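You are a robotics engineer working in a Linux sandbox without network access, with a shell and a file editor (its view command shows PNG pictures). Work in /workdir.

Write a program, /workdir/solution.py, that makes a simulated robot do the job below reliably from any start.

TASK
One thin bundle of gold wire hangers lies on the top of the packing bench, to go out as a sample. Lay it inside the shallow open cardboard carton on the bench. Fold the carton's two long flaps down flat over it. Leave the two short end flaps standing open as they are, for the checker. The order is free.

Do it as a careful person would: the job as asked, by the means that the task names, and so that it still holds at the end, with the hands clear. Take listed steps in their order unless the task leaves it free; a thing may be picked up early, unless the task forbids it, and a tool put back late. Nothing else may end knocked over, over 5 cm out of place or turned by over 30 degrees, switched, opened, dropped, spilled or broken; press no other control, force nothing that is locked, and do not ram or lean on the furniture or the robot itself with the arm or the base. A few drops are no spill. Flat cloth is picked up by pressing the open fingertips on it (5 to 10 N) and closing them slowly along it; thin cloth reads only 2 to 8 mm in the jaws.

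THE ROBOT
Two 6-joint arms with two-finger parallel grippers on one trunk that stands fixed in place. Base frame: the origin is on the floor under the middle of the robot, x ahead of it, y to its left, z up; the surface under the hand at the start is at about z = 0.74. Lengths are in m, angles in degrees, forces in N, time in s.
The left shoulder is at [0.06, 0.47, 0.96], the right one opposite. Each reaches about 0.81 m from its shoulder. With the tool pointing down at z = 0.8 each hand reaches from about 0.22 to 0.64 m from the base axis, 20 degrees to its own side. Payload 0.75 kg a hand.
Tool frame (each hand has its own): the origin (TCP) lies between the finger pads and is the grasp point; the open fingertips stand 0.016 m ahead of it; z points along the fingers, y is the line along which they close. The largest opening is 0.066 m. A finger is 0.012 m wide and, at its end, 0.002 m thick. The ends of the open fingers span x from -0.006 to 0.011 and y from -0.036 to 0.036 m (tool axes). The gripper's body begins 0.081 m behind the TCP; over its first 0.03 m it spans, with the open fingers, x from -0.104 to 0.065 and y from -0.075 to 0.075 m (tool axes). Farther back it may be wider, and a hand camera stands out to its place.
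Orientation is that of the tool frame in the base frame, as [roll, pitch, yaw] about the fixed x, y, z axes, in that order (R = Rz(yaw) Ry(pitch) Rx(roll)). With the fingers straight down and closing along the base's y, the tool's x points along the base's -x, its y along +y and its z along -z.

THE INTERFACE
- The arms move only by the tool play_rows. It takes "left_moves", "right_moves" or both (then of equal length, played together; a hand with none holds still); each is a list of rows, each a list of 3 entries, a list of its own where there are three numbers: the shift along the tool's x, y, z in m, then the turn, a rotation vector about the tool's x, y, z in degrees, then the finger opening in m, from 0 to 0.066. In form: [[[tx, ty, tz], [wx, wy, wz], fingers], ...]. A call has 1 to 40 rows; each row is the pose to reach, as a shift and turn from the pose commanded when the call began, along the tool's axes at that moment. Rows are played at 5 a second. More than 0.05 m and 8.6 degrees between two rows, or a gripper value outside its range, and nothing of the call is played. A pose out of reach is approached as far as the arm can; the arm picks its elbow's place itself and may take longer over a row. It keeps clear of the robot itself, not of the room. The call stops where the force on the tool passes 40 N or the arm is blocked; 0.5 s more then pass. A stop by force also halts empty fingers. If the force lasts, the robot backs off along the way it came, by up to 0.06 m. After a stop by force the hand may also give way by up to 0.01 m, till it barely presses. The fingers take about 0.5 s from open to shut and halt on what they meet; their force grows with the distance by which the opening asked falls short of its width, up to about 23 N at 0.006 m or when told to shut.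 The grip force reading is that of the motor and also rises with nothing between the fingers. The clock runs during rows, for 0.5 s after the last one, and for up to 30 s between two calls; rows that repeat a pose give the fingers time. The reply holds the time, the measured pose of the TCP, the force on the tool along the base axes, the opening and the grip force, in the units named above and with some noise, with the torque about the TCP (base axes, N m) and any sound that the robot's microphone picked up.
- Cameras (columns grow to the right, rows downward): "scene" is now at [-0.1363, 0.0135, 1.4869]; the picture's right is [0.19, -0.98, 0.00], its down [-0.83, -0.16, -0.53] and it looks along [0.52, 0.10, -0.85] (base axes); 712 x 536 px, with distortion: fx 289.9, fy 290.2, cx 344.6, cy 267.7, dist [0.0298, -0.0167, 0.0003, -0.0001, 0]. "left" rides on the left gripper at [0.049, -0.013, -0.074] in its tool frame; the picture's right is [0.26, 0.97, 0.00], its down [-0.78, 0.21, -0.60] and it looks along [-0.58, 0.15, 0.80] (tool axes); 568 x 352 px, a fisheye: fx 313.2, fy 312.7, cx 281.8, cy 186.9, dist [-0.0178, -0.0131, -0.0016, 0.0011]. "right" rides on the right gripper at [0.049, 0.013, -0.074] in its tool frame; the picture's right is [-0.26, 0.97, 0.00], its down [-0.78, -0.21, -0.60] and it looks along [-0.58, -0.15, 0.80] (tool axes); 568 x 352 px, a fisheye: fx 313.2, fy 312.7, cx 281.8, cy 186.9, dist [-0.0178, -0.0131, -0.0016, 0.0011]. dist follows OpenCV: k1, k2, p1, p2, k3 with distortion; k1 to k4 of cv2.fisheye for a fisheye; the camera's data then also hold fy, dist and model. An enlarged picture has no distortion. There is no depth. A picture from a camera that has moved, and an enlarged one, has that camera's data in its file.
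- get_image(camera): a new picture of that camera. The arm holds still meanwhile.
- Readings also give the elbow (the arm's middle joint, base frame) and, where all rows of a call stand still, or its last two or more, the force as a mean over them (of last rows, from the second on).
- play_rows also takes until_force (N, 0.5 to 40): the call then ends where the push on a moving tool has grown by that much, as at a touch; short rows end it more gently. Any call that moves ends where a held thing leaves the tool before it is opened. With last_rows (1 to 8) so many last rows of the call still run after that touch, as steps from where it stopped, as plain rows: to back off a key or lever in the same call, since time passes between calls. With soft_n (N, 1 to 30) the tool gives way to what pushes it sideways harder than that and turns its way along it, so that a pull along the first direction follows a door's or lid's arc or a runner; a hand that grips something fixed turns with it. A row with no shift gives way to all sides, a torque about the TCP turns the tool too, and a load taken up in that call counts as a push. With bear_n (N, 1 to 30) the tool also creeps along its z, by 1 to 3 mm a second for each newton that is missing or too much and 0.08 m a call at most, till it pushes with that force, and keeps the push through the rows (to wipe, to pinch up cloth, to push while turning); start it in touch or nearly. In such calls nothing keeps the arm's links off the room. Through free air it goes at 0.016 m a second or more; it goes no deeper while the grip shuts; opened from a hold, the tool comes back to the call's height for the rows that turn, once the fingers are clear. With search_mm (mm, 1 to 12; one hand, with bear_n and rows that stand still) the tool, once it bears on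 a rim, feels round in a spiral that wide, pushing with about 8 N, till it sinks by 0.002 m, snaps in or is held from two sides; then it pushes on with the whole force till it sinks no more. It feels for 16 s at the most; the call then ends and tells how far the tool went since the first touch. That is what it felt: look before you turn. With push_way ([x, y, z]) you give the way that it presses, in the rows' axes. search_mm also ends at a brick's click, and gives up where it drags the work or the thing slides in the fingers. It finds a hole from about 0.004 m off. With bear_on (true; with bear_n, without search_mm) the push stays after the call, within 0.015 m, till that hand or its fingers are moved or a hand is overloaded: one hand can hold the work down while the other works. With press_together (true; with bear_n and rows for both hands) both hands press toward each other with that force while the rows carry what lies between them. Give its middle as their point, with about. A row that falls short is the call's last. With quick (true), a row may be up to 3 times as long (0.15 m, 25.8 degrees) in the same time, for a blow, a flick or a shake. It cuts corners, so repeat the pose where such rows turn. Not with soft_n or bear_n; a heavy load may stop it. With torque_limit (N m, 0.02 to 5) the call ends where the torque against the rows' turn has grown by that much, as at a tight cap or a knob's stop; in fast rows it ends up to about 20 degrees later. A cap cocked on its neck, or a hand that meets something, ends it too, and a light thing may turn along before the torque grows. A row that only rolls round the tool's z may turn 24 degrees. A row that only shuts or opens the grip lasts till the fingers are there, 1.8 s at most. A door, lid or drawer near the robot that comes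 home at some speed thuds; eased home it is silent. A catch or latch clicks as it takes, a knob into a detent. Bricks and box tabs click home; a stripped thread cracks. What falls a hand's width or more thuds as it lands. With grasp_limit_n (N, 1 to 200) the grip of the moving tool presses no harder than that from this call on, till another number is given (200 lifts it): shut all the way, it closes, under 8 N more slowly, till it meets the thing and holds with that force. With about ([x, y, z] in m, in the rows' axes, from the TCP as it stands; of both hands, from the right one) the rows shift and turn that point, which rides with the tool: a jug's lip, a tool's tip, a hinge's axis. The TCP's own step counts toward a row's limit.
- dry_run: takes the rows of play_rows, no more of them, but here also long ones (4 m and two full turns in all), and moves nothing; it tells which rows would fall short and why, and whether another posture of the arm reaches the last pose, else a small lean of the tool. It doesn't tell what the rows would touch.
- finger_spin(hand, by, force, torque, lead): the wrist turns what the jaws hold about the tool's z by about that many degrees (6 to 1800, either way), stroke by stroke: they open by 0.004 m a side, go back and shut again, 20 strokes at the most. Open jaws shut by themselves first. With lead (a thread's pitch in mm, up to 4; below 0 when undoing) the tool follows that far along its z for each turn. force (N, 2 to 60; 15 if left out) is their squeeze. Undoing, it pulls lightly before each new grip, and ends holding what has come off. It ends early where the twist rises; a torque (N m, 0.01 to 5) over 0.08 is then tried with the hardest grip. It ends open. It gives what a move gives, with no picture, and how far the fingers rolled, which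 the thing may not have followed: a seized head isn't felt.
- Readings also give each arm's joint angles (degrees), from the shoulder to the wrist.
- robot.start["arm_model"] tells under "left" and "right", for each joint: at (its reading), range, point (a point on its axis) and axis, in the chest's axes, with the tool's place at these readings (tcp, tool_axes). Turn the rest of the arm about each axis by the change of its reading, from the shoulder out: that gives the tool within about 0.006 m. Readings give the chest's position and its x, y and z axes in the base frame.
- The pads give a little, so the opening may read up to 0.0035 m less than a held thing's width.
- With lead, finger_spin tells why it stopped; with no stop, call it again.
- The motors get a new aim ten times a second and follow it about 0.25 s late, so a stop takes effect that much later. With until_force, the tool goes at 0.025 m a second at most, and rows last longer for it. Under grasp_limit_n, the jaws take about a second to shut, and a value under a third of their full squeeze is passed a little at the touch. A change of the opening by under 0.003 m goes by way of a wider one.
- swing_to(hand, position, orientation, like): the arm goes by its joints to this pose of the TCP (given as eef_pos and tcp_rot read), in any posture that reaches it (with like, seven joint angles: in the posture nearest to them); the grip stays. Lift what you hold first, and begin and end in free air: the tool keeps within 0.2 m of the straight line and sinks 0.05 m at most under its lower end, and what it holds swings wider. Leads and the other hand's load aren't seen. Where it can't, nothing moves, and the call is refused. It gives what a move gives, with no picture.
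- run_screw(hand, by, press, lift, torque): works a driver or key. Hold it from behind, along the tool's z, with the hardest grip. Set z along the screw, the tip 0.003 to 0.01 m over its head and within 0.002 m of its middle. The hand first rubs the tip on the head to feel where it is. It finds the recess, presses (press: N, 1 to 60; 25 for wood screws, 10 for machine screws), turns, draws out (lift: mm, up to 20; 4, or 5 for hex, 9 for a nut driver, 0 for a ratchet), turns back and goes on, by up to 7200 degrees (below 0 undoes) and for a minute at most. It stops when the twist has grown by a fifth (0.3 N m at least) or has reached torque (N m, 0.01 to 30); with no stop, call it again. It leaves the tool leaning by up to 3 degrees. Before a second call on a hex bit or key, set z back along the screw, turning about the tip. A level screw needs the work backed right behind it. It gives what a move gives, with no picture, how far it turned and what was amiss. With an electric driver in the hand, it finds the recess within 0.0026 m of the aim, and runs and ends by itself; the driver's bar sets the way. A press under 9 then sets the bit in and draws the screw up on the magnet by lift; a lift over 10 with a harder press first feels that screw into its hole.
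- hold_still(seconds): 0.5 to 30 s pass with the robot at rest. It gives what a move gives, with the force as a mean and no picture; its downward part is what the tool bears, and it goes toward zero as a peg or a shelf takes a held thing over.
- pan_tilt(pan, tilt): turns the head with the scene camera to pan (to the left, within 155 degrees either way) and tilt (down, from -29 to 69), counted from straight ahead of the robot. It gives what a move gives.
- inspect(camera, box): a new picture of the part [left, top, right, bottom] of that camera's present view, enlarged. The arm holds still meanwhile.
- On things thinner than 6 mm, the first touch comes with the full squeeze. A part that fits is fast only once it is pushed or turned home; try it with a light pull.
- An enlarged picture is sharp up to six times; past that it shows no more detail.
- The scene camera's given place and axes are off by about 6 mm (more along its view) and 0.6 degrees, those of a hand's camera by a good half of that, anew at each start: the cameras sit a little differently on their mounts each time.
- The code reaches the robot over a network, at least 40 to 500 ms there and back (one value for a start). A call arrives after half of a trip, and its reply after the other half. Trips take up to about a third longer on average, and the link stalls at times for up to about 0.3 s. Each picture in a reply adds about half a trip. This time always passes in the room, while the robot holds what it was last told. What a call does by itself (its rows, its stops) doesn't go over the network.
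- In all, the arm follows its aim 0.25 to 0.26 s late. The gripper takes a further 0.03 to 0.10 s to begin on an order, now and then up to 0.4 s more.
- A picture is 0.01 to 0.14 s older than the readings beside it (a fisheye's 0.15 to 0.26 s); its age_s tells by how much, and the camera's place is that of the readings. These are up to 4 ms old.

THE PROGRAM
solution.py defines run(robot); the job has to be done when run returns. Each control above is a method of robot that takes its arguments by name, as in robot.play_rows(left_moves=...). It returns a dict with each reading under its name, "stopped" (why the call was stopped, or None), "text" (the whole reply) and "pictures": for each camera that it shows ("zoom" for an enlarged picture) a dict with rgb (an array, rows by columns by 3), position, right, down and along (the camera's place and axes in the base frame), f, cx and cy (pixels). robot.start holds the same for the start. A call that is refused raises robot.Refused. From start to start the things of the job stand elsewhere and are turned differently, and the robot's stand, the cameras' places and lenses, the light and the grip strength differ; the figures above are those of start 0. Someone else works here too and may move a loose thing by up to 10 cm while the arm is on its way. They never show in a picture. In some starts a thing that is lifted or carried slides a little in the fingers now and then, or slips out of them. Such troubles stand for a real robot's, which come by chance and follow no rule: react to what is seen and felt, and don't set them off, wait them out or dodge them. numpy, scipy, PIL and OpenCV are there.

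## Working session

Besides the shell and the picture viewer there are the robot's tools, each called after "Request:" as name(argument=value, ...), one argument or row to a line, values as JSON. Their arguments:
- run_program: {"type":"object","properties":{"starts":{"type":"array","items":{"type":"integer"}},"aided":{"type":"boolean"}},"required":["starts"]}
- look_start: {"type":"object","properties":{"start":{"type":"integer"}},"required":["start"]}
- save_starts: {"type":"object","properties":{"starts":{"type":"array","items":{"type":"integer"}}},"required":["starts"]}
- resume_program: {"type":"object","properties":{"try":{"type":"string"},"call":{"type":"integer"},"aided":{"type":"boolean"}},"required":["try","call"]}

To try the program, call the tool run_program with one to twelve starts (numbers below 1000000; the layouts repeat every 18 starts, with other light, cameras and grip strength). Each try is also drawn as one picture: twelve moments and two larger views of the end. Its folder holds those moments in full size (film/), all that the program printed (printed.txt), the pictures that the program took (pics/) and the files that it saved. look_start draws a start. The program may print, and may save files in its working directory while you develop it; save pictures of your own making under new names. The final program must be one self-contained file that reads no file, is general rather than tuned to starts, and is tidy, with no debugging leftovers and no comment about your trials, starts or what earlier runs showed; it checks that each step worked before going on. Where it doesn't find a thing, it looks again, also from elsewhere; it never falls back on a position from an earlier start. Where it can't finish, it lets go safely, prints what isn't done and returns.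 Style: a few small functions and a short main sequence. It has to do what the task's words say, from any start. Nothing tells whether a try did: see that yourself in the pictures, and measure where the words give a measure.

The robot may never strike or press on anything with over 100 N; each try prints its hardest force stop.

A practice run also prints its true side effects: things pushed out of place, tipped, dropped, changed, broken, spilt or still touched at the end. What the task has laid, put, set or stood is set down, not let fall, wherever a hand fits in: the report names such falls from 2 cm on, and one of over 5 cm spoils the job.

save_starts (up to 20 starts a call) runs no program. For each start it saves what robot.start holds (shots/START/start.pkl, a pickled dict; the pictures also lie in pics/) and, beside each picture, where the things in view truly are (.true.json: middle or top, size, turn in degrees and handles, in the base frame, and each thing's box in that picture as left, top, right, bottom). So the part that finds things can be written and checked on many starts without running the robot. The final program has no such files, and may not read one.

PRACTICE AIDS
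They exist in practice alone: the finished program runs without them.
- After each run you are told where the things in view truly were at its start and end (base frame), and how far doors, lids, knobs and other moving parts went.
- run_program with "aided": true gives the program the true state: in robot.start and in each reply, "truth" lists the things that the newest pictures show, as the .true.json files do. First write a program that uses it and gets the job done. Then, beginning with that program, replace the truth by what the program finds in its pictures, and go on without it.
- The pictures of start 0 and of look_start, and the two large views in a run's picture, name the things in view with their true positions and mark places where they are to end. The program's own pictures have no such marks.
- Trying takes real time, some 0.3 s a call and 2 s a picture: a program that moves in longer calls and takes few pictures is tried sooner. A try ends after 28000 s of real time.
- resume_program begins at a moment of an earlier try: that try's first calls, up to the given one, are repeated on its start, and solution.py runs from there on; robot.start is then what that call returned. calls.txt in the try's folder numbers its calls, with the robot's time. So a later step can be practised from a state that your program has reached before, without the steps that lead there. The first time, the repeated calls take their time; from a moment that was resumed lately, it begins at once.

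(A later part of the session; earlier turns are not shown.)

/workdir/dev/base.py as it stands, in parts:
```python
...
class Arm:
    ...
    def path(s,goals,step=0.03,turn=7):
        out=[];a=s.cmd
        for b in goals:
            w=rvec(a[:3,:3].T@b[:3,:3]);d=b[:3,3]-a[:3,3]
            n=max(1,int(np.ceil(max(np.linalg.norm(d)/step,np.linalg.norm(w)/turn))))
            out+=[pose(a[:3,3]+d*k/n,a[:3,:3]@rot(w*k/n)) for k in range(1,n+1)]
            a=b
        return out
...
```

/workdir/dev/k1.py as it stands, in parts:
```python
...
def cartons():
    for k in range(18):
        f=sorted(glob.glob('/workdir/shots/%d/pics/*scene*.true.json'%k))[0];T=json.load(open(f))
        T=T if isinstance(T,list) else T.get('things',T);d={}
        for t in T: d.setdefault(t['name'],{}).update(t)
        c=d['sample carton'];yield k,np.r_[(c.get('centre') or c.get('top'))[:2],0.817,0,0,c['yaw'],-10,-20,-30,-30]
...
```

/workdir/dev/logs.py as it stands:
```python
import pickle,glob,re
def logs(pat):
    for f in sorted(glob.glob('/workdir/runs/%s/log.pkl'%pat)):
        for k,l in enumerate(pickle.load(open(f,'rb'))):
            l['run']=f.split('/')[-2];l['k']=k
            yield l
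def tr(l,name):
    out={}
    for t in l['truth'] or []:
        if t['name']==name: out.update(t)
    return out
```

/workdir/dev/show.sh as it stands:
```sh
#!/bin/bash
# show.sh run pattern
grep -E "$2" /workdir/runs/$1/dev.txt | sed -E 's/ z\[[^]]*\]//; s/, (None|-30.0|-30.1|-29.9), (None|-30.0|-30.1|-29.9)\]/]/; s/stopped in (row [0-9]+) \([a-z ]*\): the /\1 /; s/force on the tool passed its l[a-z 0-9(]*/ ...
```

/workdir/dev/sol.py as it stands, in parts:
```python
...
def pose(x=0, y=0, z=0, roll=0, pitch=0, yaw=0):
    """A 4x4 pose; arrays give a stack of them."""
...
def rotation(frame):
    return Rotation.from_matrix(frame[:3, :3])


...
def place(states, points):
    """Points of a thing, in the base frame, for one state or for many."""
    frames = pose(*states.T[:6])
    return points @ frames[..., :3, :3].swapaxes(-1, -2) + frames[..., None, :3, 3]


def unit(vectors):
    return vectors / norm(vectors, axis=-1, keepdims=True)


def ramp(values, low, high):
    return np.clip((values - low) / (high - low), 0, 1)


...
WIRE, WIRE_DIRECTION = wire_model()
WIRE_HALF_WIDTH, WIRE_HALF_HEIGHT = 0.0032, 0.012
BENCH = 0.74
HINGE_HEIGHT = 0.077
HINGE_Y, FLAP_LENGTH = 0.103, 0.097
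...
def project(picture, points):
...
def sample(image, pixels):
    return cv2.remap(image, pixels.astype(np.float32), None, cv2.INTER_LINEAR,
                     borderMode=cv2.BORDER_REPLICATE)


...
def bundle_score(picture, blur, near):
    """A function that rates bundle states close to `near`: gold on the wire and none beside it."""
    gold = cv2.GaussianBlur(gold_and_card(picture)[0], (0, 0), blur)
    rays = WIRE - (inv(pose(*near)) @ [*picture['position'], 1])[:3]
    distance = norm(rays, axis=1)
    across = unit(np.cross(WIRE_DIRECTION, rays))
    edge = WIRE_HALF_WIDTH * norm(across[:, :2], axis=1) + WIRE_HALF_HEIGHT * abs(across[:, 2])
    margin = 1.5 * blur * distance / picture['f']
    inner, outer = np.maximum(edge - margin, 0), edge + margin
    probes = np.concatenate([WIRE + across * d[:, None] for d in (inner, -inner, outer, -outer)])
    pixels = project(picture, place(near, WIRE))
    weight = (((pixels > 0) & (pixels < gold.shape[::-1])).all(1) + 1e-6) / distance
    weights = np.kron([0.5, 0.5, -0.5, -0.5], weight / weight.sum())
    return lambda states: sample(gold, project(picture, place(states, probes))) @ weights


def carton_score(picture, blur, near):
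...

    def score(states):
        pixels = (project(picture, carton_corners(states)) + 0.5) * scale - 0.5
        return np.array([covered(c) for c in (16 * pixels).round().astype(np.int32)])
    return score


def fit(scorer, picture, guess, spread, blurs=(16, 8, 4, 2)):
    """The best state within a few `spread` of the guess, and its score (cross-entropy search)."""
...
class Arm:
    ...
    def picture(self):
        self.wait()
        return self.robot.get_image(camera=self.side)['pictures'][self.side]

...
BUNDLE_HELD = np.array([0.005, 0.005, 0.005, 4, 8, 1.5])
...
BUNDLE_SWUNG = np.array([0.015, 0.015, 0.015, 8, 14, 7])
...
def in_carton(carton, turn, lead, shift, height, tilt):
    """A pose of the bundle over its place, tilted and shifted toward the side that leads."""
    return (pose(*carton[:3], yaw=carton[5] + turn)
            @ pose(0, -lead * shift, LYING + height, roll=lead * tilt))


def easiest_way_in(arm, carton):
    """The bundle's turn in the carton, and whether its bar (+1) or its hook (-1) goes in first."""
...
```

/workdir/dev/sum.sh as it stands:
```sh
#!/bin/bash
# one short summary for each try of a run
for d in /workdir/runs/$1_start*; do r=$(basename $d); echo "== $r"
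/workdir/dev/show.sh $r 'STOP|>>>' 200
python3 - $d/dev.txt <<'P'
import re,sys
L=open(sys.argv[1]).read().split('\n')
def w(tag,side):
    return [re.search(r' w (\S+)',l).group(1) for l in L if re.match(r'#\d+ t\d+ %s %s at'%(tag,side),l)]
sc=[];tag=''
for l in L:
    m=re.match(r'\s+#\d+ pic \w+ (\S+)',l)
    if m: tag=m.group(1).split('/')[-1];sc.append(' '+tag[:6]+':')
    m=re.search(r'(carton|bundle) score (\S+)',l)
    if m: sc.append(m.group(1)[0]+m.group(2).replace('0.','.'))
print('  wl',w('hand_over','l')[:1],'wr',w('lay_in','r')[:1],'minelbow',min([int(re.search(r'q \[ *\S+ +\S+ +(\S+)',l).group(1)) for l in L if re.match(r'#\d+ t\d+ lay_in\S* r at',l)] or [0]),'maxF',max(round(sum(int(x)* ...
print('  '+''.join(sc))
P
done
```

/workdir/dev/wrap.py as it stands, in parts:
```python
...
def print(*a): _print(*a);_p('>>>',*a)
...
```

View /workdir/pics/m.png

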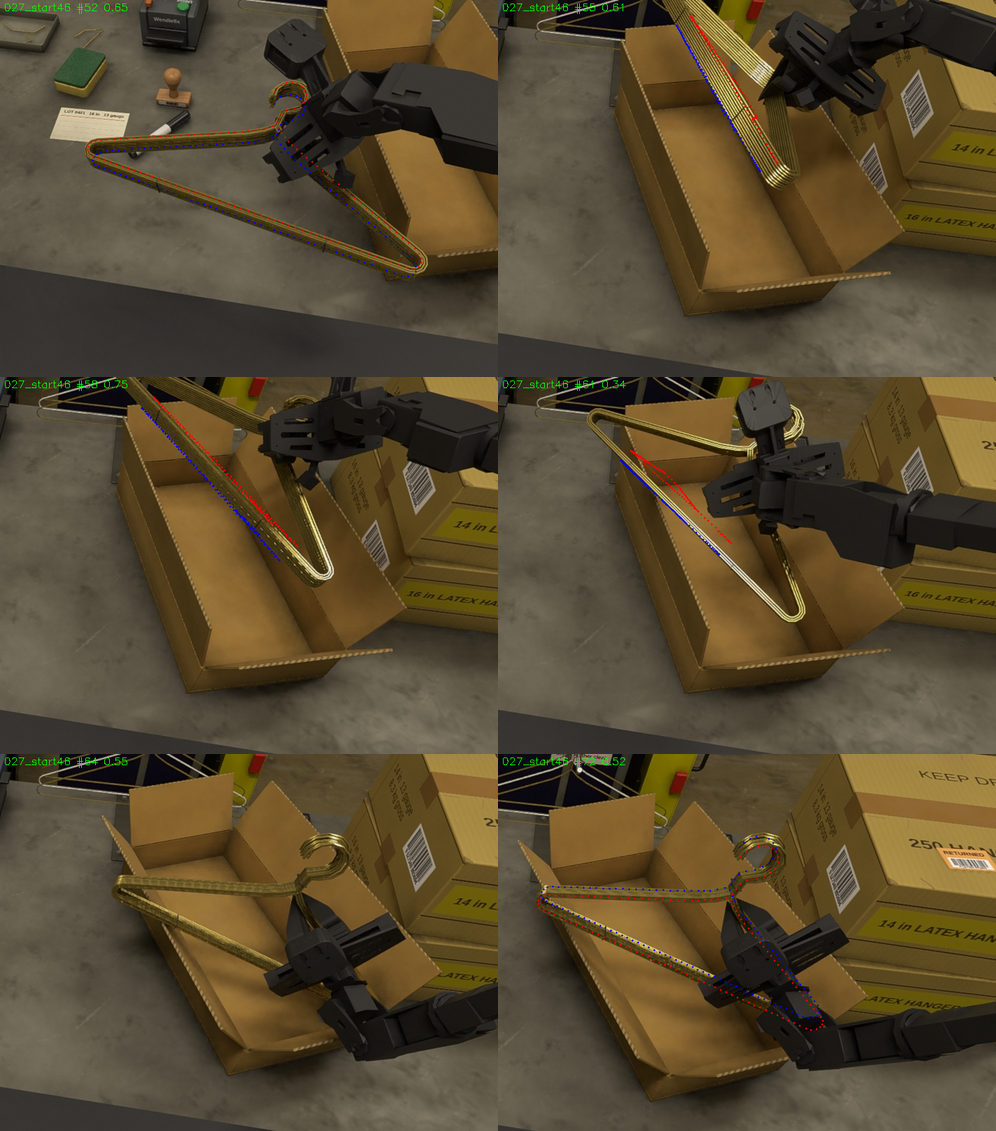

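```bash
cd /workdir/dev && nproc && cat > t1.py <<'E'
import sys
import sol
from sol import *
from logs import *
from multiprocessing import Pool
np.set_printoptions(suppress=True, linewidth=250)
items=[]
for pat in sys.argv[1:]:
  for l in logs(pat):
    if l['cam']=='zoom' and l['tag']=='lay_in' and l['truth']:
        for kind,name,g,res in l['fits']:
            if name.startswith('bundle'): items.append((l['run'],l['n'],l['pic'],g,res,tr(l,'thin hanger bundle')))
def one(it):
    run,n,pic,g,res,t=it
    cv2.setNumThreads(1)
    near=fit(bundle_score,pic,g,BUNDLE_HELD,blurs=(6,2))
    far=max((fit(bundle_score,pic,g,BUNDLE_SWUNG) for _ in range(2)),key=lambda r:r[1])
    F=pose(*g);ray=inv(F)@[*pic['position'],1]
    ang=np.degrees(np.arctan2(abs(ray[1]),ray[2]))
    def d(s): return '%2.0fmm %2.0fdeg'%(1000*norm((s-g)[:3]),np.degrees(rotation(inv(F)@pose(*s)).magnitude()))
    return '%s #%d view %2.0f near %.2f %s far %.2f %s %s'%(run,n,ang,near[1],d(near[0]),far[1],d(far[0]),'FAR' if far[1]>near[1]+0.05 else ''),ang,near[1],far[1]
with Pool(4) as p: out=p.map(one,items)
print(len(out))
for s,ang,a,b in out:
    if b>a+0.03 or ang>50 or a<0.35: print(s)
E
time python3 t1.py '022_*' '024_*' '025_*' '027_*'
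```

```text
2
63
022_start74 #96 view 24 near 0.26  2mm  2deg far 0.27 12mm 12deg 
025_start106 #63 view 17 near 0.34  3mm  1deg far 0.34  5mm  1deg 
025_start106 #66 view 19 near 0.27  2mm  1deg far 0.27  5mm  1deg 
025_start124 #64 view 19 near 0.35  1mm  1deg far 0.35  3mm  1deg 
025_start88 #67 view 20 near 0.28  1mm  1deg far 0.29  5mm  2deg 
027_start46 #55 view 66 near 0.44  3mm  2deg far 0.61 54mm 35deg FAR
027_start46 #58 view 64 near 0.23  3mm 14deg far 0.75 51mm 23deg FAR
027_start46 #61 view 55 near 0.02  5mm  4deg far 0.34 89mm 42deg FAR
027_start60 #60 view 23 near 0.30  3mm  0deg far 0.30  5mm  1deg 
027_start74 #64 view 20 near 0.35  1mm  1deg far 0.35  5mm  3deg 
027_start74 #67 view 23 near 0.27  2mm  1deg far 0.27  4mm  1deg 
real	1m15.026s
user	2m21.486s
sys	0m1.174s
```

```bash
cd /workdir/dev && cp sol.py sol_v4.py && python3 - <<'E'
s=open('sol.py').read()
s=s.replace("""WIRE_HALF_WIDTH, WIRE_HALF_HEIGHT = 0.0032, 0.012
""","""WIRE_HALF_WIDTH, WIRE_HALF_HEIGHT = 0.0032, 0.012
HOLLOW = np.linspace((-0.07, -0.052, 0), (0.07, -0.052, 0), 15)  # between the bar and the shoulders
""")
s=s.replace('''    """A function that rates bundle states close to `near`: gold on the wire and none beside it."""''','''    """A function that rates bundle states close to `near`: gold on the wire and none beside it.
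    None in the hollow either, or any single gold bar would pass for a bundle seen edge-on."""''')
s=s.replace("""    probes = np.concatenate([WIRE + across * d[:, None] for d in (inner, -inner, outer, -outer)])
""","""    probes = np.vstack([WIRE + across * d[:, None] for d in (inner, -inner, outer, -outer)] + [HOLLOW])
""")
s=s.replace("""    weights = np.kron([0.5, 0.5, -0.5, -0.5], weight / weight.sum())
""","""    weights = np.r_[np.kron([0.5, 0.5, -0.5, -0.5], weight / weight.sum()), [-0.05] * len(HOLLOW)]
""")
open('sol.py','w').write(s)
E
time python3 t1.py '022_*' '027_*' '01[5-9]_*' '02[01]_*'
```

```text
135
022_start74 #96 view 24 near 0.26  2mm  2deg far 0.27 12mm 12deg 
027_start46 #55 view 66 near 0.37 11mm  4deg far 0.31 20mm 20deg 
027_start46 #58 view 64 near 0.22  5mm 14deg far 0.58 57mm 36deg FAR
027_start46 #61 view 55 near 0.09  7mm 23deg far 0.15 19mm 21deg FAR
027_start60 #60 view 23 near 0.30  2mm  1deg far 0.30  5mm  1deg 
027_start74 #64 view 20 near 0.35  1mm  1deg far 0.35  5mm  3deg 
027_start74 #67 view 23 near 0.27  2mm  1deg far 0.27  4mm  1deg 
016_start45 #60 view 17 near 0.34  4mm  3deg far 0.34 12mm  2deg 
016_start52 #60 view 19 near 0.35  1mm  2deg far 0.35  7mm  3deg 
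017_start56 #65 view 24 near 0.29  3mm  4deg far 0.29  6mm  9deg 
017_start60 #95 view 24 near 0.34  3mm  3deg far 0.35  9mm  2deg 
017_start62 #65 view 24 near 0.33  5mm  3deg far 0.33  8mm  7deg 
017_start67 #58 view 26 near 0.29  4mm  4deg far 0.31 12mm  7deg 
021_start46 #86 view 55 near 0.53  6mm  5deg far 0.53  7mm  5deg 
021_start46 #89 view 53 near 0.56  2mm  2deg far 0.56  3mm  2deg 
021_start56 #68 view 24 near 0.32  2mm  3deg far 0.32  5mm  4deg 
real	2m50.885s
user	5m23.463s
sys	0m2.331s
```

```bash
cd /workdir/dev && cat k2.py | head -40; ls ../shots; cat ../shots/0/pics/000_scene.true.json | head -c 1500
```

```text
import sys;sys.path.insert(0,'dev')
from k1 import *
def joints(arm,f):
    w=(f@[0,0,-.2,1])[:3]-arm.shoulder;r=norm(w);L1,L2=.3057,.2998
    bend=np.arccos(np.clip((r*r-L1*L1-L2*L2)/(2*L1*L2),-1,1))
    el=np.arctan2(w[2],norm(w[:2]))-np.arctan2(L1*np.sin(bend),L2+L1*np.cos(bend))
    fore=np.r_[unit(w[:2])*np.cos(el),np.sin(el)]
    return np.degrees(bend)+11.3,np.degrees(np.arccos(fore@f[:3,2]))
if __name__=='__main__':
  for k,c in cartons():
    way=easiest_way_in(right,c)
    print(k,way,*['%3d/%3d'%joints(right,in_carton(c,*way,0,h,t)@inv(SAG)@right.grasp) for h,t in((.245,15),(.245,25),(.19,25),(.14,20),(.1,15),(.06,15),(.04,12),(.022,5),(.01,5),(.01,8))])
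0
1
10
11
12
13
14
15
16
17
2
3
4
5
6
7
8
9
{"time_s": 0.0, "things": [{"name": "thin hanger bundle", "centre": [0.378, 0.503, 0.754], "size": [0.395, 0.194, 0.027], "yaw": -90.0, "tilt": 0, "foot_top_z": [0.74, 0.768], "handles": [[0.285, 0.503, 0.756]], "box": [150, 206, 278, 267]}, {"name": "sample carton", "top": [0.397, -0.067, 0.748], "size": [0.409, 0.194], "yaw": -72.0}, {"name": "sample carton back flap", "centre": [0.503, -0.032, 0.864], "handles": [[0.508, -0.03, 0.899]], "moves": "turns", "axis": [0.31, -0.95, 0.0], "pivot": [0.495, -0.035, 0.817], "now": -10.0, "shut_open": [90.0, 0.0], "box": [327, 182, 471, 222]}, {"name": "sample carton front flap", "centre": [0.284, -0.104, 0.862], "handles": [[0.272, -0.108, 0.895]], "moves": "turns", "axis": [-0.31, 0.95, 0.0], "pivot": [0.299, -0.099, 0.817], "now": -20.0, "shut_open": [90.0, 0.0], "box": [339, 251, 511, 280]}, {"name": "sample carton left flap", "centre": [0.323, 0.155, 0.853], "handles": [[0.318, 0.172, 0.884]], "moves": "turns", "axis": [0.95, 0.31, 0.0], "pivot": [0.331, 0.133, 0.812], "now": -30.0, "shut_open": [90.0, 0.0], "box": [311, 205, 339, 279]}, {"name": "sample carton right flap", "centre": [0.47, -0.289, 0.853], "handles": [[0.476, -0.306, 0.884]], "moves": "turns", "axis": [-0.95, -0.31, 0.0], "pivot": [0.463, -0.267, 0.812], "now": -30.0, "shut_open": [90.0, 0.0], "box": [465, 187, 521, 255]}, {"name": "marker pen", "centre": [0.41, 0.305, 0.749], "size": [0.135, 0.02, 0.018], "yaw": -35.0, "tilt": 0, "foot_top_z": [0.74, 0.758], "b
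```

```bash
cd /workdir && cat dev/k1.py; cat > dev/k3.py <<'E'
import sys;sys.path.insert(0,'dev')
from k1 import *
cam=np.array([-0.136,0.013,1.487])
for k,c in cartons():
    way=easiest_way_in(right,c)
    out=[]
    for h,t in((.245,25),(.19,25),(.14,20),(.1,15)):
        F=in_carton(c,*way,0,h,t);r=(inv(F)@[*cam,1])[:3]
        out.append('%.2f/%2.0f'%(unit(r)[2],np.degrees(np.arctan2(abs(r[1]),r[2]))))
    print(k,c[[0,1,5]].round(2),way,*out)
E
python3 dev/k3.py
```

```text
import sys;sys.path.insert(0,'dev')
from sol import *
import json,glob,pickle
np.set_printoptions(suppress=True,linewidth=200)
class R: start=pickle.load(open('shots/0/start.pkl','rb'))
left = Arm(R, 'left', shoulder=(0.06, 0.47, 0.96), rest=None, grasp=pose(-0.026, 0.005, 0, 180, -25, 25))
right = Arm(R, 'right', shoulder=(0.06, -0.47, 0.96), rest=None, grasp=pose(0.027, 0.0045, 0, 180, 33, -25))
def cartons():
    for k in range(18):
        f=sorted(glob.glob('/workdir/shots/%d/pics/*scene*.true.json'%k))[0];T=json.load(open(f))
        T=T if isinstance(T,list) else T.get('things',T);d={}
        for t in T: d.setdefault(t['name'],{}).update(t)
        c=d['sample carton'];yield k,np.r_[(c.get('centre') or c.get('top'))[:2],0.817,0,0,c['yaw'],-10,-20,-30,-30]
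if __name__=='__main__':
    M=R.start['arm_model']['right'];print({k:(v if k!='joints' else [(j['at'],j['range'],np.round(j['point'],3).tolist(),np.round(j['axis'],2).tolist()) for j in v]) for k,v in M.items()} if isinstance(M,dict) else M)
    for k,c in cartons():
        out=[]
        for arm in (right,left):
            best=None
            for way in itertools.product((0,180),(1,-1)):
                st=[arm.stretch(in_carton(c,*way,0,h,t)@inv(SAG)@arm.grasp) for h,t in((HOVER,15),(0.07,15),(0,5))]
                tw=np.degrees(rotation(inv(HANDOVER)@in_carton(c,*way,0,0,5)).magnitude())
                e=max(st)+0.015*(way[1]<0)+(tw>135)
                if best is None or e<best[0]: best=(e,way,np.round(st,3),round(tw))
            out+=best[1:]
        fs=[]
        for flap in far_flap_first(c):
            a,fr=sweep((left,right),c,flap,10);fs.append((a.side[0],np.round([a.stretch(f) for f in fr],3).max()))
        print(k,c[[0,1,5]],*out,*['%s%.3f'%f for f in fs])
0 [  0.4   -0.07 -72.  ] (0, 1) 0.89/20 0.91/17 0.90/19 0.88/23
1 [  0.49  -0.06 -71.  ] (0, 1) 0.85/25 0.88/22 0.86/24 0.84/27
2 [  0.4   -0.04 106.  ] (180, 1) 0.89/21 0.92/18 0.90/21 0.89/24
3 [  0.44  -0.01 -52.  ] (0, 1) 0.83/17 0.86/14 0.85/17 0.85/20
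4 [   0.43   -0.07 -116.  ] (0, 1) 0.89/24 0.91/21 0.90/23 0.88/26
5 [  0.46  -0.13 174.  ] (0, -1) 0.51/35 0.55/34 0.62/28 0.67/22
6 [  0.43  -0.06 112.  ] (180, 1) 0.87/21 0.89/18 0.88/20 0.87/23
7 [  0.5   -0.08 -70.  ] (0, 1) 0.84/25 0.87/22 0.86/24 0.84/27
8 [ 0.37 -0.02 92.  ] (180, 1) 0.93/22 0.95/18 0.93/21 0.91/24
9 [  0.44  -0.05 -47.  ] (0, 1) 0.79/13 0.82/10 0.83/13 0.82/16
10 [ 0.53 -0.22 17.  ] (180, -1) 0.31/66 0.35/63 0.45/55 0.53/49
11 [  0.46  -0.13 150.  ] (0, -1) 0.65/ 5 0.69/ 7 0.72/ 3 0.74/ 1
12 [ 0.47 -0.03  9.  ] (180, -1) 0.48/41 0.53/40 0.59/33 0.65/28
13 [ 0.44 -0.02 64.  ] (180, 1) 0.88/23 0.90/20 0.89/22 0.87/26
14 [  0.46  -0.05 -96.  ] (0, 1) 0.90/26 0.92/23 0.90/26 0.87/29
15 [  0.47  -0.12 -67.  ] (0, 1) 0.83/22 0.85/18 0.85/21 0.83/24
16 [  0.45  -0.01 130.  ] (180, 1) 0.82/17 0.84/14 0.85/16 0.84/20
17 [  0.42  -0.01 -61.  ] (0, 1) 0.86/20 0.89/17 0.88/19 0.87/22
```

```bash
cd /workdir/dev && cp sol_v4.py sol.py && python3 - <<'E'
s=open('sol.py').read()
s=s.replace('''    """A function that rates bundle states close to `near`: gold on the wire and none beside it."""''','''    """A function that rates bundle states close to `near`: gold on the wire and none beside it.
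    States seen edge-on count for little, since any single gold bar would match them."""''')
s=s.replace("""    return lambda states: sample(gold, project(picture, place(states, probes))) @ weights
""","""
    def score(states):
        facing = (pose(*states.T)[:, :3, 2] * unit(picture['position'] - states[:, :3])).sum(1)
        return sample(gold, project(picture, place(states, probes))) @ weights * ramp(facing, 0.1, 0.3)
    return score
""")
open('sol.py','w').write(s)
E
time python3 t1.py '027_*' '021_*'
```

```text
55
027_start46 #55 view 66 near 0.44  4mm  2deg far 0.45 11mm  2deg 
027_start46 #58 view 64 near 0.18 10mm 13deg far 0.44 37mm 19deg FAR
027_start46 #61 view 55 near 0.02  5mm  4deg far 0.15 32mm 23deg FAR
027_start60 #60 view 23 near 0.30  3mm  0deg far 0.30  5mm  1deg 
027_start74 #64 view 20 near 0.35  1mm  1deg far 0.35  4mm  2deg 
027_start74 #67 view 23 near 0.27  2mm  1deg far 0.27  3mm  1deg 
021_start46 #86 view 55 near 0.54  6mm  5deg far 0.54  6mm  5deg 
021_start46 #89 view 53 near 0.56  2mm  2deg far 0.56  2mm  2deg 
021_start56 #68 view 24 near 0.32  3mm  3deg far 0.32  6mm  4deg 
real	1m0.614s
user	1m55.992s
sys	0m2.374s
```

```bash
cd /workdir && cat dev/sol.py dev/wrap.py > solution.py && python3 -c "import ast;ast.parse(open('solution.py').read())"
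```

```text
(no output)
```

Request:
run_program(
  starts=[46,59,64,65,66],
  aided=true,
)

```text
start 46: the program ran to its end; ended at 263 s after 107 calls; force stops 0; side effects: none; picture: runs/028_start46/film.png
truly, at the start (base frame, m): thin hanger bundle middle [0.478, 0.403, 0.754], turned -90.0 degrees; sample carton top [0.526, -0.219, 0.748], turned 17.0 degrees; sample carton back flap middle [0.493, -0.113, 0.864], turned to -10.0 degrees (shut 90.0, open 0.0); sample carton front flap middle [0.562, -0.333, 0.862], turned to -20.0 degrees (shut 90.0, open 0.0); sample carton left flap middle [0.302, -0.289, 0.853], turned to -30.0 degrees (shut 90.0, open 0.0); sample carton middle [0.526, -0.219, 0.777], turned 17.0 degrees; emergency stop middle [0.3, 0.97, 0.898], slid to 0.0 (shut 0.0, open 0.009); old returns label middle [0.55, -0.56, 1.011], turned -86.0 degrees; drive stop button middle [0.205, 0.965, 0.87], slid to -0.0 (shut 0.0, open 0.005)
truly, at the end (base frame, m): thin hanger bundle middle [0.542, -0.232, 0.761], turned -162.0 degrees; sample carton top [0.531, -0.236, 0.748], turned 17.0 degrees; sample carton back flap middle [0.515, -0.183, 0.817], turned to 90.0 degrees (shut 90.0, open 0.0); sample carton front flap middle [0.548, -0.289, 0.817], turned to 89.7 degrees (shut 90.0, open 0.0); sample carton left flap middle [0.307, -0.304, 0.853], turned to -30.1 degrees (shut 90.0, open 0.0); lot card middle [0.515, 0.335, 0.74], turned -87.0 degrees; old returns label middle [0.55, -0.56, 1.011], turned -86.0 degrees
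truly, parts that move: sample carton back flap turns from 90 (shut) to 0 (open) degrees: -10 at the start, -10 to 90.3 on the way, 90 at the end; sample carton front flap turns from 90 (shut) to 0 (open) degrees: -20 at the start, -20 to 90.2 on the way, 89.7 at the end; sample carton left flap turns from 90 (shut) to 0 (open) degrees: -30 at the start, -30.1 to -30 on the way, -30.1 at the end; emergency stop slides from 0 (shut) to 9 (open) mm: 0 at the start, 0 to 0 on the way, 0 at the end; drive stop button slides from 0 (shut) to 5 (open) mm: -0 at the start, -0 to -0 on the way, -0 at the end; printer power switch slides from 0 (shut) to 16 (open) mm: 0 at the start, 0 to 0 on the way, 0 at the end; label drawer slides from 0 (shut) to 340 (open) mm: 0 at the start, 0 to 0 on the way, 0 at the end; print key slides from 0 (shut) to 3 (open) mm: -0 at the start, -0 to -0 on the way, -0 at the end
Done: the bundle lies in the carton under the two folded long flaps.

start 59: the program ran to its end; ended at 294 s after 110 calls; force stops 0; side effects: none; picture: runs/028_start59/film.png
truly, at the start (base frame, m): thin hanger bundle middle [0.428, 0.503, 0.754], turned -90.0 degrees; sample carton top [0.46, -0.132, 0.748], turned 174.0 degrees; sample carton back flap middle [0.447, -0.243, 0.864], turned to -10.0 degrees (shut 90.0, open 0.0); sample carton front flap middle [0.473, -0.014, 0.862], turned to -20.0 degrees (shut 90.0, open 0.0); sample carton right flap middle [0.227, -0.105, 0.853], turned to -30.0 degrees (shut 90.0, open 0.0); marker pen middle [0.46, 0.305, 0.749], turned -35.0 degrees; sample carton middle [0.46, -0.132, 0.777], turned 174.0 degrees; old returns label middle [0.5, -0.46, 1.011], turned -86.0 degrees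; rubber stamp middle [0.55, 0.3, 0.779], turned -90.0 degrees; lot card middle [0.465, 0.435, 0.74], turned -87.0 degrees; sample carton left flap middle [0.693, -0.159, 0.853], turned to -30.0 degrees (shut 90.0, open 0.0); print key middle [0.709, 0.312, 0.832], slid to -0.0 (shut 0.0, open 0.003)
truly, at the end (base frame, m): thin hanger bundle middle [0.471, -0.139, 0.761], turned 174.0 degrees; sample carton back flap middle [0.455, -0.198, 0.817], turned to 90.0 degrees (shut 90.0, open 0.0); sample carton front flap middle [0.467, -0.087, 0.817], turned to 89.8 degrees (shut 90.0, open 0.0); old returns label middle [0.5, -0.46, 1.011], turned -86.0 degrees; sample carton right flap middle [0.228, -0.118, 0.853], turned to -30.1 degrees (shut 90.0, open 0.0); lot card middle [0.465, 0.435, 0.74], turned -87.0 degrees; marker pen middle [0.46, 0.305, 0.749], turned -35.0 degrees; sponge middle [0.58, 0.485, 0.756]; rubber stamp middle [0.55, 0.3, 0.779], turned -90.0 degrees
truly, parts that move: sample carton back flap turns from 90 (shut) to 0 (open) degrees: -10 at the start, -10 to 90.3 on the way, 90 at the end; sample carton front flap turns from 90 (shut) to 0 (open) degrees: -20 at the start, -20 to 90.1 on the way, 89.8 at the end; sample carton right flap turns from 90 (shut) to 0 (open) degrees: -30 at the start, -30.1 to -30 on the way, -30.1 at the end; sample carton left flap turns from 90 (shut) to 0 (open) degrees: -30 at the start, -30.1 to -30 on the way, -30.1 at the end; print key slides from 0 (shut) to 3 (open) mm: -0 at the start, -0 to -0 on the way, -0 at the end; printer power switch slides from 0 (shut) to 16 (open) mm: 0 at the start, 0 to 0 on the way, 0 at the end; label drawer slides from 0 (shut) to 340 (open) mm: 0 at the start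, 0 to 0 on the way, 0 at the end
Done: the bundle lies in the carton under the two folded long flaps.

start 64: the program ran to its end; ended at 241 s after 112 calls; force stops 0; side effects: none; picture: runs/028_start64/film.png
truly, at the start (base frame, m): thin hanger bundle middle [0.478, 0.403, 0.754], turned -90.0 degrees; sample carton top [0.526, -0.219, 0.748], turned 17.0 degrees; sample carton back flap middle [0.493, -0.113, 0.864], turned to -10.0 degrees (shut 90.0, open 0.0); sample carton front flap middle [0.562, -0.333, 0.862], turned to -20.0 degrees (shut 90.0, open 0.0); old returns label middle [0.55, -0.56, 1.011], turned -86.0 degrees; sample carton left flap middle [0.302, -0.289, 0.853], turned to -30.0 degrees (shut 90.0, open 0.0); marker pen middle [0.51, 0.205, 0.749], turned -35.0 degrees; sample carton middle [0.526, -0.219, 0.777], turned 17.0 degrees; sealed cardboard box middle [0.648, -0.622, 0.942], turned -92.0 degrees; rubber stamp middle [0.6, 0.2, 0.779], turned -90.0 degrees; tool drawer middle [0.381, 0.12, 0.621], slid to 0.0 (shut 0.0, open 0.34); lot card middle [0.515, 0.335, 0.74], turned -87.0 degrees; sealed cardboard box middle [0.645, -0.625, 0.807], turned -89.0 degrees
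truly, at the end (base frame, m): thin hanger bundle middle [0.543, -0.236, 0.761], turned -162.0 degrees; sample carton top [0.531, -0.24, 0.748], turned 17.0 degrees; sample carton back flap middle [0.515, -0.187, 0.817], turned to 90.0 degrees (shut 90.0, open 0.0); sample carton front flap middle [0.548, -0.293, 0.817], turned to 89.7 degrees (shut 90.0, open 0.0); sample carton left flap middle [0.308, -0.311, 0.853], turned to -30.1 degrees (shut 90.0, open 0.0); lot card middle [0.514, 0.334, 0.74], turned -87.0 degrees; old returns label middle [0.55, -0.56, 1.011], turned -86.0 degrees
truly, parts that move: sample carton back flap turns from 90 (shut) to 0 (open) degrees: -10 at the start, -10 to 90.4 on the way, 90 at the end; sample carton front flap turns from 90 (shut) to 0 (open) degrees: -20 at the start, -20 to 90.1 on the way, 89.7 at the end; sample carton left flap turns from 90 (shut) to 0 (open) degrees: -30 at the start, -30.1 to -30 on the way, -30.1 at the end; tool drawer slides from 0 (shut) to 340 (open) mm: 0 at the start, 0 to 0 on the way, 0 at the end; printer power switch slides from 0 (shut) to 16 (open) mm: 0 at the start, 0 to 0 on the way, 0 at the end; print key slides from 0 (shut) to 3 (open) mm: -0 at the start, -0 to -0 on the way, -0 at the end; label drawer slides from 0 (shut) to 340 (open) mm: 0 at the start, 0 to 0 on the way, 0 at the end; sample carton right flap turns from 90 (shut) to 0 (open) degrees: -30 at the start, -30.1 to -30 on the way, -30.1 at the end
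Done: the bundle lies in the carton under the two folded long flaps.

start 65: the program ran to its end; ended at 245 s after 105 calls; force stops 0; side effects: none; picture: runs/028_start65/film.png
truly, at the start (base frame, m): thin hanger bundle middle [0.428, 0.503, 0.754], turned -90.0 degrees; sample carton top [0.459, -0.129, 0.748], turned 150.0 degrees; sample carton back flap middle [0.403, -0.225, 0.864], turned to -10.0 degrees (shut 90.0, open 0.0); sample carton front flap middle [0.519, -0.026, 0.862], turned to -20.0 degrees (shut 90.0, open 0.0); sample carton right flap middle [0.257, -0.01, 0.853], turned to -30.0 degrees (shut 90.0, open 0.0); old returns label middle [0.5, -0.46, 1.011], turned -86.0 degrees; marker pen middle [0.46, 0.305, 0.749], turned -35.0 degrees; sample carton middle [0.459, -0.129, 0.777], turned 150.0 degrees; rubber stamp middle [0.55, 0.3, 0.779], turned -90.0 degrees
truly, at the end (base frame, m): thin hanger bundle middle [0.462, -0.135, 0.761], turned 150.0 degrees; sample carton back flap middle [0.428, -0.184, 0.817], turned to 90.0 degrees (shut 90.0, open 0.0); sample carton front flap middle [0.483, -0.088, 0.817], turned to 89.7 degrees (shut 90.0, open 0.0); old returns label middle [0.5, -0.46, 1.011], turned -86.0 degrees; lot card middle [0.463, 0.434, 0.74], turned -87.0 degrees; marker pen middle [0.46, 0.305, 0.749], turned -35.0 degrees; sample carton right flap middle [0.252, -0.02, 0.853], turned to -30.1 degrees (shut 90.0, open 0.0); sponge middle [0.58, 0.485, 0.756]; rubber stamp middle [0.55, 0.3, 0.779], turned -90.0 degrees
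truly, parts that move: sample carton back flap turns from 90 (shut) to 0 (open) degrees: -10 at the start, -10 to 90.3 on the way, 90 at the end; sample carton front flap turns from 90 (shut) to 0 (open) degrees: -20 at the start, -20 to 90 on the way, 89.7 at the end; sample carton right flap turns from 90 (shut) to 0 (open) degrees: -30 at the start, -30.1 to -30 on the way, -30.1 at the end; printer power switch slides from 0 (shut) to 16 (open) mm: 0 at the start, 0 to 0 on the way, 0 at the end; print key slides from 0 (shut) to 3 (open) mm: -0 at the start, -0 to -0 on the way, -0 at the end; label drawer slides from 0 (shut) to 340 (open) mm: 0 at the start, 0 to 0 on the way, 0 at the end; sample carton left flap turns from 90 (shut) to 0 (open) degrees: -30 at the start, -30.1 to -30 on the way, -30.1 at the end
Done: the bundle lies in the carton under the two folded long flaps.

start 66: the program ran to its end; ended at 280 s after 113 calls; force stops 0; side effects: none; picture: runs/028_start66/film.png
truly, at the start (base frame, m): thin hanger bundle middle [0.478, 0.503, 0.754], turned -90.0 degrees; sample carton top [0.472, -0.033, 0.748], turned 9.0 degrees; sample carton back flap middle [0.455, 0.077, 0.864], turned to -10.0 degrees (shut 90.0, open 0.0); sample carton front flap middle [0.491, -0.151, 0.862], turned to -20.0 degrees (shut 90.0, open 0.0); sample carton left flap middle [0.241, -0.07, 0.853], turned to -30.0 degrees (shut 90.0, open 0.0); sample carton middle [0.472, -0.033, 0.777], turned 9.0 degrees; marker pen middle [0.51, 0.305, 0.749], turned -35.0 degrees; rubber stamp middle [0.6, 0.3, 0.779], turned -90.0 degrees; spares drawer middle [0.381, -0.24, 0.621], slid to 0.0 (shut 0.0, open 0.34); lot card middle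 [0.515, 0.435, 0.74], turned -87.0 degrees; sample carton right flap middle [0.703, 0.004, 0.853], turned to -30.0 degrees (shut 90.0, open 0.0); tool drawer middle [0.381, 0.22, 0.621], slid to 0.0 (shut 0.0, open 0.34)
truly, at the end (base frame, m): thin hanger bundle middle [0.484, -0.042, 0.761], turned -171.0 degrees; sample carton back flap middle [0.464, 0.009, 0.817], turned to 90.0 degrees (shut 90.0, open 0.0); sample carton front flap middle [0.482, -0.101, 0.817], turned to 89.6 degrees (shut 90.0, open 0.0); sample carton left flap middle [0.242, -0.083, 0.853], turned to -30.1 degrees (shut 90.0, open 0.0); old returns label middle [0.55, -0.46, 1.011], turned -86.0 degrees; lot card middle [0.518, 0.436, 0.74], turned -87.0 degrees; marker pen middle [0.51, 0.305, 0.749], turned -35.0 degrees
truly, parts that move: sample carton back flap turns from 90 (shut) to 0 (open) degrees: -10 at the start, -10 to 90.1 on the way, 90 at the end; sample carton front flap turns from 90 (shut) to 0 (open) degrees: -20 at the start, -20 to 90.2 on the way, 89.6 at the end; sample carton left flap turns from 90 (shut) to 0 (open) degrees: -30 at the start, -30.1 to -29.9 on the way, -30.1 at the end; spares drawer slides from 0 (shut) to 340 (open) mm: 0 at the start, 0 to 0 on the way, 0 at the end; sample carton right flap turns from 90 (shut) to 0 (open) degrees: -30 at the start, -30.1 to -29.9 on the way, -30.1 at the end; tool drawer slides from 0 (shut) to 340 (open) mm: 0 at the start, 0 to 0 on the way, 0 at the end; printer power switch slides from 0 (shut) to 16 (open) mm: 0 at the start, 0 to 0 on the way, 0 at the end; print key slides from 0 (shut) to 3 (open) mm: -0 at the start, -0 to -0 on the way, -0 at the end
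Done: the bundle lies in the carton under the two folded long flaps.
```

```bash
cd /workdir && dev/sum.sh 028; dev/show.sh 028_start64 '^#[0-9]+ t[0-9]+ (lay_in|fold)' 220 | sed -E 's/ err .* F / F /; s/ w .* q / q /'
```

```text
== 028_start46
>>> Done: the bundle lies in the carton under the two folded long flaps.
  wl ['0.0078/32.9'] wr ['0.0076/33.4'] minelbow 83 maxF 30
   find: find:c.70 is_lai:c.73b.00b.01b.01b.01b.01b.01 find: find:b.70 home_i:b.66 home_i:b.65 home_i:b.65 look_a:b.67 look_a:b.66 home_i:b.38 look_a:b.65 lay_in:c.61b.53 lay_in:c.62b.49 lay_in:c.67b.57 lay_in:c.68b.62 is_lai:c.73b.02b.03b.17b.29b.29b.29 fold:c.73 fold:c.72 fold:c.72 fold:c.72 fold:c.56 fold:c.72
== 028_start59
>>> Done: the bundle lies in the carton under the two folded long flaps.
  wl ['0.0086/33.2'] wr ['0.0073/32.9'] minelbow 87 maxF 29
   find: find:c.62 is_lai:c.68b.01b.01b.01b.00b.00b.00 find: find:b.58 home_i:b.61 home_i:b.64 home_i:b.65 look_a:b.58 look_a:b.63 home_i:b.33 home_i:b.30 home_i:b.31 look_a:b.56 lay_in:c.50b.51 lay_in:c.54b.52 lay_in:c.56b.53 lay_in:c.61b.52 is_lai:c.68b.03b.03b.03b.62b.63b.63 fold:c.68 fold:c.62 fold:c.65 fold:c.64 fold:c.64 fold:c.61
== 028_start64
>>> Done: the bundle lies in the carton under the two folded long flaps.
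  wl ['0.0077/30.2'] wr ['0.0072/29.7'] minelbow 93 maxF 27
   find: find:c.70 is_lai:c.74b.00b.01b.01b.01b.02b.02 find: find:b.60 home_i:b.63 home_i:b.65 home_i:b.64 look_a:b.59 look_a:b.59 home_i:b.39 home_i:b.40 look_a:b.61 lay_in:c.62b.28 lay_in:c.62b.39 lay_in:c.68b.47 lay_in:c.69b.53 is_lai:c.73b.02b.02b.13b.25b.25b.25 fold:c.74 fold:c.74 fold:c.74 fold:c.74 fold:c.59 fold:c.75
== 028_start65
>>> Done: the bundle lies in the carton under the two folded long flaps.
  wl ['0.0104/21.8'] wr ['0.0086/21.7'] minelbow 80 maxF 37
   find: find:c.61 is_lai:c.62b.00b.01b.01b.00b.00b.00 find: find:b.54 home_i:b.62 home_i:b.65 home_i:b.64 look_a:b.54 look_a:b.67 home_i:b.36 look_a:b.60 lay_in:c.43b.46 lay_in:c.43b.49 lay_in:c.58b.52 lay_in:c.58b.56 is_lai:c.62b.03b.03b.10b.65b.66b.65 fold:c.62 fold:c.62 fold:c.54 fold:c.54 fold:c.50 fold:c.60
== 028_start66
>>> Done: the bundle lies in the carton under the two folded long flaps.
  wl ['0.0079/32.7'] wr ['0.008/33.3'] minelbow 70 maxF 27
   find: find:c.60 is_lai:c.70b.01b.01b.01b.00b.00b.00 find: find:b.59 home_i:b.63 home_i:b.65 home_i:b.64 look_a:b.51 look_a:b.58 home_i:b.42 home_i:b.37 look_a:b.59 lay_in:c.54b.49 lay_in:c.56b.53 lay_in:c.58b.53 lay_in:c.63b.53 is_lai:c.70b.41b.42b.43b.02b.02b.03 fold:c.70 fold:c.70 fold:c.64 fold:c.64 fold:c.58 fold:c.64
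#51 t104 lay_in r at [0.5066, -0.2333, 0.9981] F [-19 -8 -7] q [23 11 94 16 47 29] | B [0.532, -0.223, 1.002] -162.0 tilt 24 C [0.526, -0.219] 17.0 fl [-10.0, -20.0]
#54 t114 lay_in r at [0.507, -0.2304, 0.9526] F [2 0 1] q [23 13 100 21 36 24] | B [0.533, -0.22, 0.957] -163.0 tilt 25 C [0.526, -0.219] 17.0 fl [-10.0, -20.0]
#57 t124 lay_in r at [0.5052, -0.2336, 0.893] F [2 -1 0] q [25 18 106 18 26 22] | B [0.531, -0.223, 0.898] -162.0 tilt 20 C [0.526, -0.219] 17.0 fl [-10.0, -20.0]
#60 t132 lay_in r at [0.5069, -0.235, 0.8543] F [4 -1 0] q [27 22 107 5 19 32] | B [0.532, -0.224, 0.858] -161.0 tilt 14 C [0.526, -0.219] 17.0 fl [-10.0, -20.0]
#63 t143 lay_in r at [0.5079, -0.234, 0.8212] F [-3 -2 0] q [28 27 108 3 15 34] | B [0.533, -0.223, 0.825] -161.0 tilt 13 C [0.527, -0.222] 17.0 fl [-10.0, -20.0]
#64 t144 lay_in r at [0.5117, -0.2387, 0.8141] F [2 2 1] q [26 28 108 8 13 28] | B [0.537, -0.228, 0.818] -161.0 tilt 13 C [0.529, -0.226] 17.0 fl [-10.0, -20.0]
#65 t145 lay_in r at [0.5121, -0.2469, 0.7911] F [4 2 0] q [27 30 109 -9 10 44] | B [0.538, -0.237, 0.794] -161.0 tilt 10 C [0.531, -0.235] 17.0 fl [-10.0, -20.0]
#66 t146 lay_in r at [0.5082, -0.2476, 0.7703] F [-11 -9 3] q [30 34 108 -45 13 79] | B [0.534, -0.238, 0.773] -162.0 tilt 3 C [0.532, -0.236] 17.0 fl [-10.0, -20.0]
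#67 t147 lay_in/lower r at [0.5096, -0.2471, 0.7681] F [-10 -7 6] q [30 34 108 -48 13 82] | B [0.536, -0.238, 0.771] -162.0 tilt 2 C [0.532, -0.236] 17.0 fl [-10.0, -20.0]
#68 t148 lay_in/lower r at [0.5117, -0.2455, 0.7677] F [-12 -8 12] q [30 34 108 -51 12 84] | B [0.538, -0.236, 0.771] -162.0 tilt 3 C [0.532, -0.236] 17.0 fl [-10.0, -20.0]
#69 t149 lay_in/lower r at [0.5139, -0.2443, 0.7676] F [-14 -9 16] q [30 35 107 -54 12 87] | B [0.54, -0.235, 0.771] -162.0 tilt 3 C [0.532, -0.236] 17.0 fl [-10.0, -20.0]
#70 t150 lay_in/lower r at [0.5166, -0.243, 0.7672] F [-16 -8 20] q [30 35 107 -57 11 91] | B [0.543, -0.234, 0.772] -162.0 tilt 4 C [0.532, -0.236] 17.0 fl [-10.0, -20.0]
#71 t153 lay_in/let_go/grip r at [0.5176, -0.2393, 0.7709] F [0 0 1] q [30 35 107 -58 11 91] | B [0.543, -0.236, 0.761] -162.0 tilt 0 C [0.531, -0.24] 17.0 fl [-10.0, -20.0]
#72 t154 lay_in/let_go r at [0.5218, -0.2642, 0.841] F [-1 -1 -10] q [27 25 106 -19 22 50] | B [0.543, -0.236, 0.761] -162.0 tilt 0 C [0.531, -0.24] 17.0 fl [-10.0, -20.0]
#73 t157 lay_in/let_go/park r at [0.5266, -0.2628, 0.9815] F [2 1 -10] q [27 13 93 -10 45 39] | B [0.543, -0.236, 0.761] -162.0 tilt 0 C [0.531, -0.24] 17.0 fl [-10.0, -20.0]
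#74 t160 lay_in/let_go/park r at [0.2021, -0.3289, 1.1183] F [8 5 4] q [46 -29 106 -1 103 46] | B [0.543, -0.236, 0.761] -162.0 tilt 0 C [0.531, -0.24] 17.0 fl [-10.0, -20.0]
#77 t175 fold/grip r at [0.1991, -0.3299, 1.1186] F [3 2 -2] q [46 -29 106 -1 103 46] | B [0.543, -0.236, 0.761] -162.0 tilt 0 C [0.531, -0.24] 17.0 fl [-10.0, -20.0]
#78 t178 fold r at [0.4192, -0.4823, 1.0354] F [-8 2 -1] q [-2 -17 118 0 51 -110] | B [0.543, -0.236, 0.761] -162.0 tilt 0 C [0.531, -0.24] 17.0 fl [-10.0, -20.0]
#80 t185 fold r at [0.4233, -0.483, 0.9655] F [1 1 7] q [-2 -13 128 0 35 -110] | B [0.543, -0.236, 0.761] -162.0 tilt 0 C [0.531, -0.24] 17.0 fl [-10.0, -20.0]
#81 t186 fold r at [0.427, -0.4806, 0.895] F [2 -1 7] q [-2 -4 134 0 20 -109] | B [0.543, -0.236, 0.761] -162.0 tilt 0 C [0.531, -0.24] 17.0 fl [-10.0, -20.0]
#82 t188 fold r at [0.4176, -0.4129, 0.8915] F [2 -1 -8] q [9 -4 134 0 21 -98] | B [0.543, -0.236, 0.761] -162.0 tilt 0 C [0.531, -0.24] 17.0 fl [-10.0, -1.2]
#83 t189 fold r at [0.4269, -0.3587, 0.898] F [-11 -5 0] q [17 -1 130 0 22 -90] | B [0.543, -0.236, 0.761] -162.0 tilt 0 C [0.531, -0.24] 17.0 fl [-10.0, 22.6]
#84 t190 fold r at [0.4429, -0.3289, 0.8779] F [-12 -4 4] q [20 6 126 0 19 -87] | B [0.543, -0.236, 0.761] -162.0 tilt 0 C [0.531, -0.24] 17.0 fl [-10.0, 47.3]
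#85 t192 fold r at [0.4586, -0.3174, 0.8505] F [-12 -6 4] q [21 12 124 -1 15 -85] | B [0.543, -0.236, 0.761] -162.0 tilt 0 C [0.531, -0.24] 17.0 fl [-10.0, 73.1]
#86 t193 fold/lower r at [0.4601, -0.3164, 0.8464] F [-11 -4 6] q [21 13 124 -2 14 -85] | B [0.543, -0.236, 0.761] -162.0 tilt 0 C [0.531, -0.24] 17.0 fl [-10.0, 77.2]
#87 t194 fold/lower r at [0.4622, -0.3154, 0.8426] F [-4 -1 7] q [21 14 124 -2 13 -85] | B [0.543, -0.236, 0.761] -162.0 tilt 0 C [0.531, -0.24] 17.0 fl [-10.0, 81.3]
#88 t195 fold/lower r at [0.4635, -0.3151, 0.8384] F [2 0 7] q [21 15 124 -2 12 -85] | B [0.543, -0.236, 0.761] -162.0 tilt 0 C [0.531, -0.24] 17.0 fl [-10.0, 85.8]
#89 t196 fold/lower r at [0.4647, -0.3149, 0.8348] F [0 0 12] q [21 15 124 -2 11 -85] | B [0.543, -0.236, 0.761] -162.0 tilt 0 C [0.531, -0.24] 17.0 fl [-10.0, 90.0]
#90 t196 fold/lower r at [0.4671, -0.3137, 0.8341] F [-7 -1 18] q [21 16 124 -2 10 -85] | B [0.543, -0.236, 0.761] -162.0 tilt 0 C [0.531, -0.24] 17.0 fl [-10.0, 90.1]
#91 t199 fold/park r at [0.4601, -0.3161, 0.9874] F [1 1 -10] q [21 -1 110 -1 44 -86] | B [0.543, -0.236, 0.761] -162.0 tilt 0 C [0.531, -0.24] 17.0 fl [-10.0, 90.0]
#92 t203 fold/park r at [0.2014, -0.3305, 1.1146] F [3 0 -9] q [45 -29 107 -1 103 45] | B [0.543, -0.236, 0.761] -162.0 tilt 0 C [0.531, -0.24] 17.0 fl [-10.0, 90.0]
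#95 t213 fold/grip r at [0.2002, -0.3297, 1.1174] F [4 5 -1] q [46 -29 106 -1 103 45] | B [0.543, -0.236, 0.761] -162.0 tilt 0 C [0.531, -0.24] 17.0 fl [-10.0, 90.0]
#96 t216 fold r at [0.3169, -0.1308, 1.0413] F [-10 -15 -9] q [53 13 76 -1 90 -54] | B [0.543, -0.236, 0.761] -162.0 tilt 0 C [0.531, -0.24] 17.0 fl [-10.0, 90.0]
#98 t222 fold r at [0.3197, -0.1266, 0.9706] F [2 2 6] q [53 15 87 -1 77 -54] | B [0.543, -0.236, 0.761] -162.0 tilt 0 C [0.531, -0.24] 17.0 fl [-10.0, 90.0]
#99 t224 fold r at [0.3214, -0.1261, 0.9042] F [1 2 6] q [53 19 94 -1 66 -54] | B [0.543, -0.236, 0.761] -162.0 tilt 0 C [0.531, -0.24] 17.0 fl [-10.0, 90.0]
#100 t226 fold r at [0.3535, -0.1796, 0.8919] F [12 14 -1] q [45 18 98 -1 65 -62] | B [0.543, -0.236, 0.761] -162.0 tilt 0 C [0.531, -0.24] 17.0 fl [5.7, 89.9]
#101 t227 fold r at [0.3899, -0.2211, 0.8921] F [1 1 -3] q [37 18 98 0 65 -70] | B [0.543, -0.236, 0.761] -162.0 tilt 0 C [0.531, -0.24] 17.0 fl [42.5, 89.9]
#102 t228 fold r at [0.4218, -0.2367, 0.8834] F [-13 -8 1] q [33 21 96 0 64 -74] | B [0.543, -0.236, 0.761] -162.0 tilt 0 C [0.531, -0.24] 17.0 fl [57.7, 89.9]
#103 t229 fold r at [0.4402, -0.2368, 0.8551] F [-15 -7 3] q [32 26 93 0 61 -76] | B [0.543, -0.236, 0.761] -162.0 tilt 0 C [0.531, -0.24] 17.0 fl [76.2, 89.9]
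#104 t230 fold/lower r at [0.4423, -0.2357, 0.8504] F [-9 -4 5] q [32 27 93 0 60 -76] | B [0.543, -0.236, 0.761] -162.0 tilt 0 C [0.531, -0.24] 17.0 fl [79.2, 89.8]
#105 t231 fold/lower r at [0.444, -0.235, 0.8462] F [-4 -2 5] q [32 28 93 0 59 -76] | B [0.543, -0.236, 0.761] -162.0 tilt 0 C [0.531, -0.24] 17.0 fl [82.2, 89.8]
#106 t232 fold/lower r at [0.4453, -0.2341, 0.8417] F [3 2 7] q [32 28 93 0 58 -76] | B [0.543, -0.236, 0.761] -162.0 tilt 0 C [0.531, -0.24] 17.0 fl [85.2, 89.8]
#107 t233 fold/lower r at [0.4457, -0.2341, 0.8356] F [2 2 7] q [32 29 94 0 57 -76] | B [0.543, -0.236, 0.761] -162.0 tilt 0 C [0.531, -0.24] 17.0 fl [89.5, 89.8]
#108 t234 fold/lower r at [0.4459, -0.234, 0.8346] F [-1 0 16] q [32 29 94 0 57 -76] | B [0.543, -0.236, 0.761] -162.0 tilt 0 C [0.531, -0.24] 17.0 fl [90.2, 89.7]
#109 t235 fold/lower r at [0.4461, -0.234, 0.8341] F [-2 -1 25] q [32 29 94 0 57 -76] | B [0.543, -0.236, 0.761] -162.0 tilt 0 C [0.531, -0.24] 17.0 fl [90.4, 89.7]
#110 t238 fold/park r at [0.4436, -0.2354, 0.9826] F [2 0 -8] q [32 20 77 0 85 -76] | B [0.543, -0.236, 0.761] -162.0 tilt 0 C [0.531, -0.24] 17.0 fl [90.0, 89.7]
#111 t241 fold/park r at [0.2017, -0.3278, 1.1192] F [9 7 8] q [46 -29 106 0 103 45] | B [0.543, -0.236, 0.761] -162.0 tilt 0 C [0.531, -0.24] 17.0 fl [90.0, 89.7]
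```

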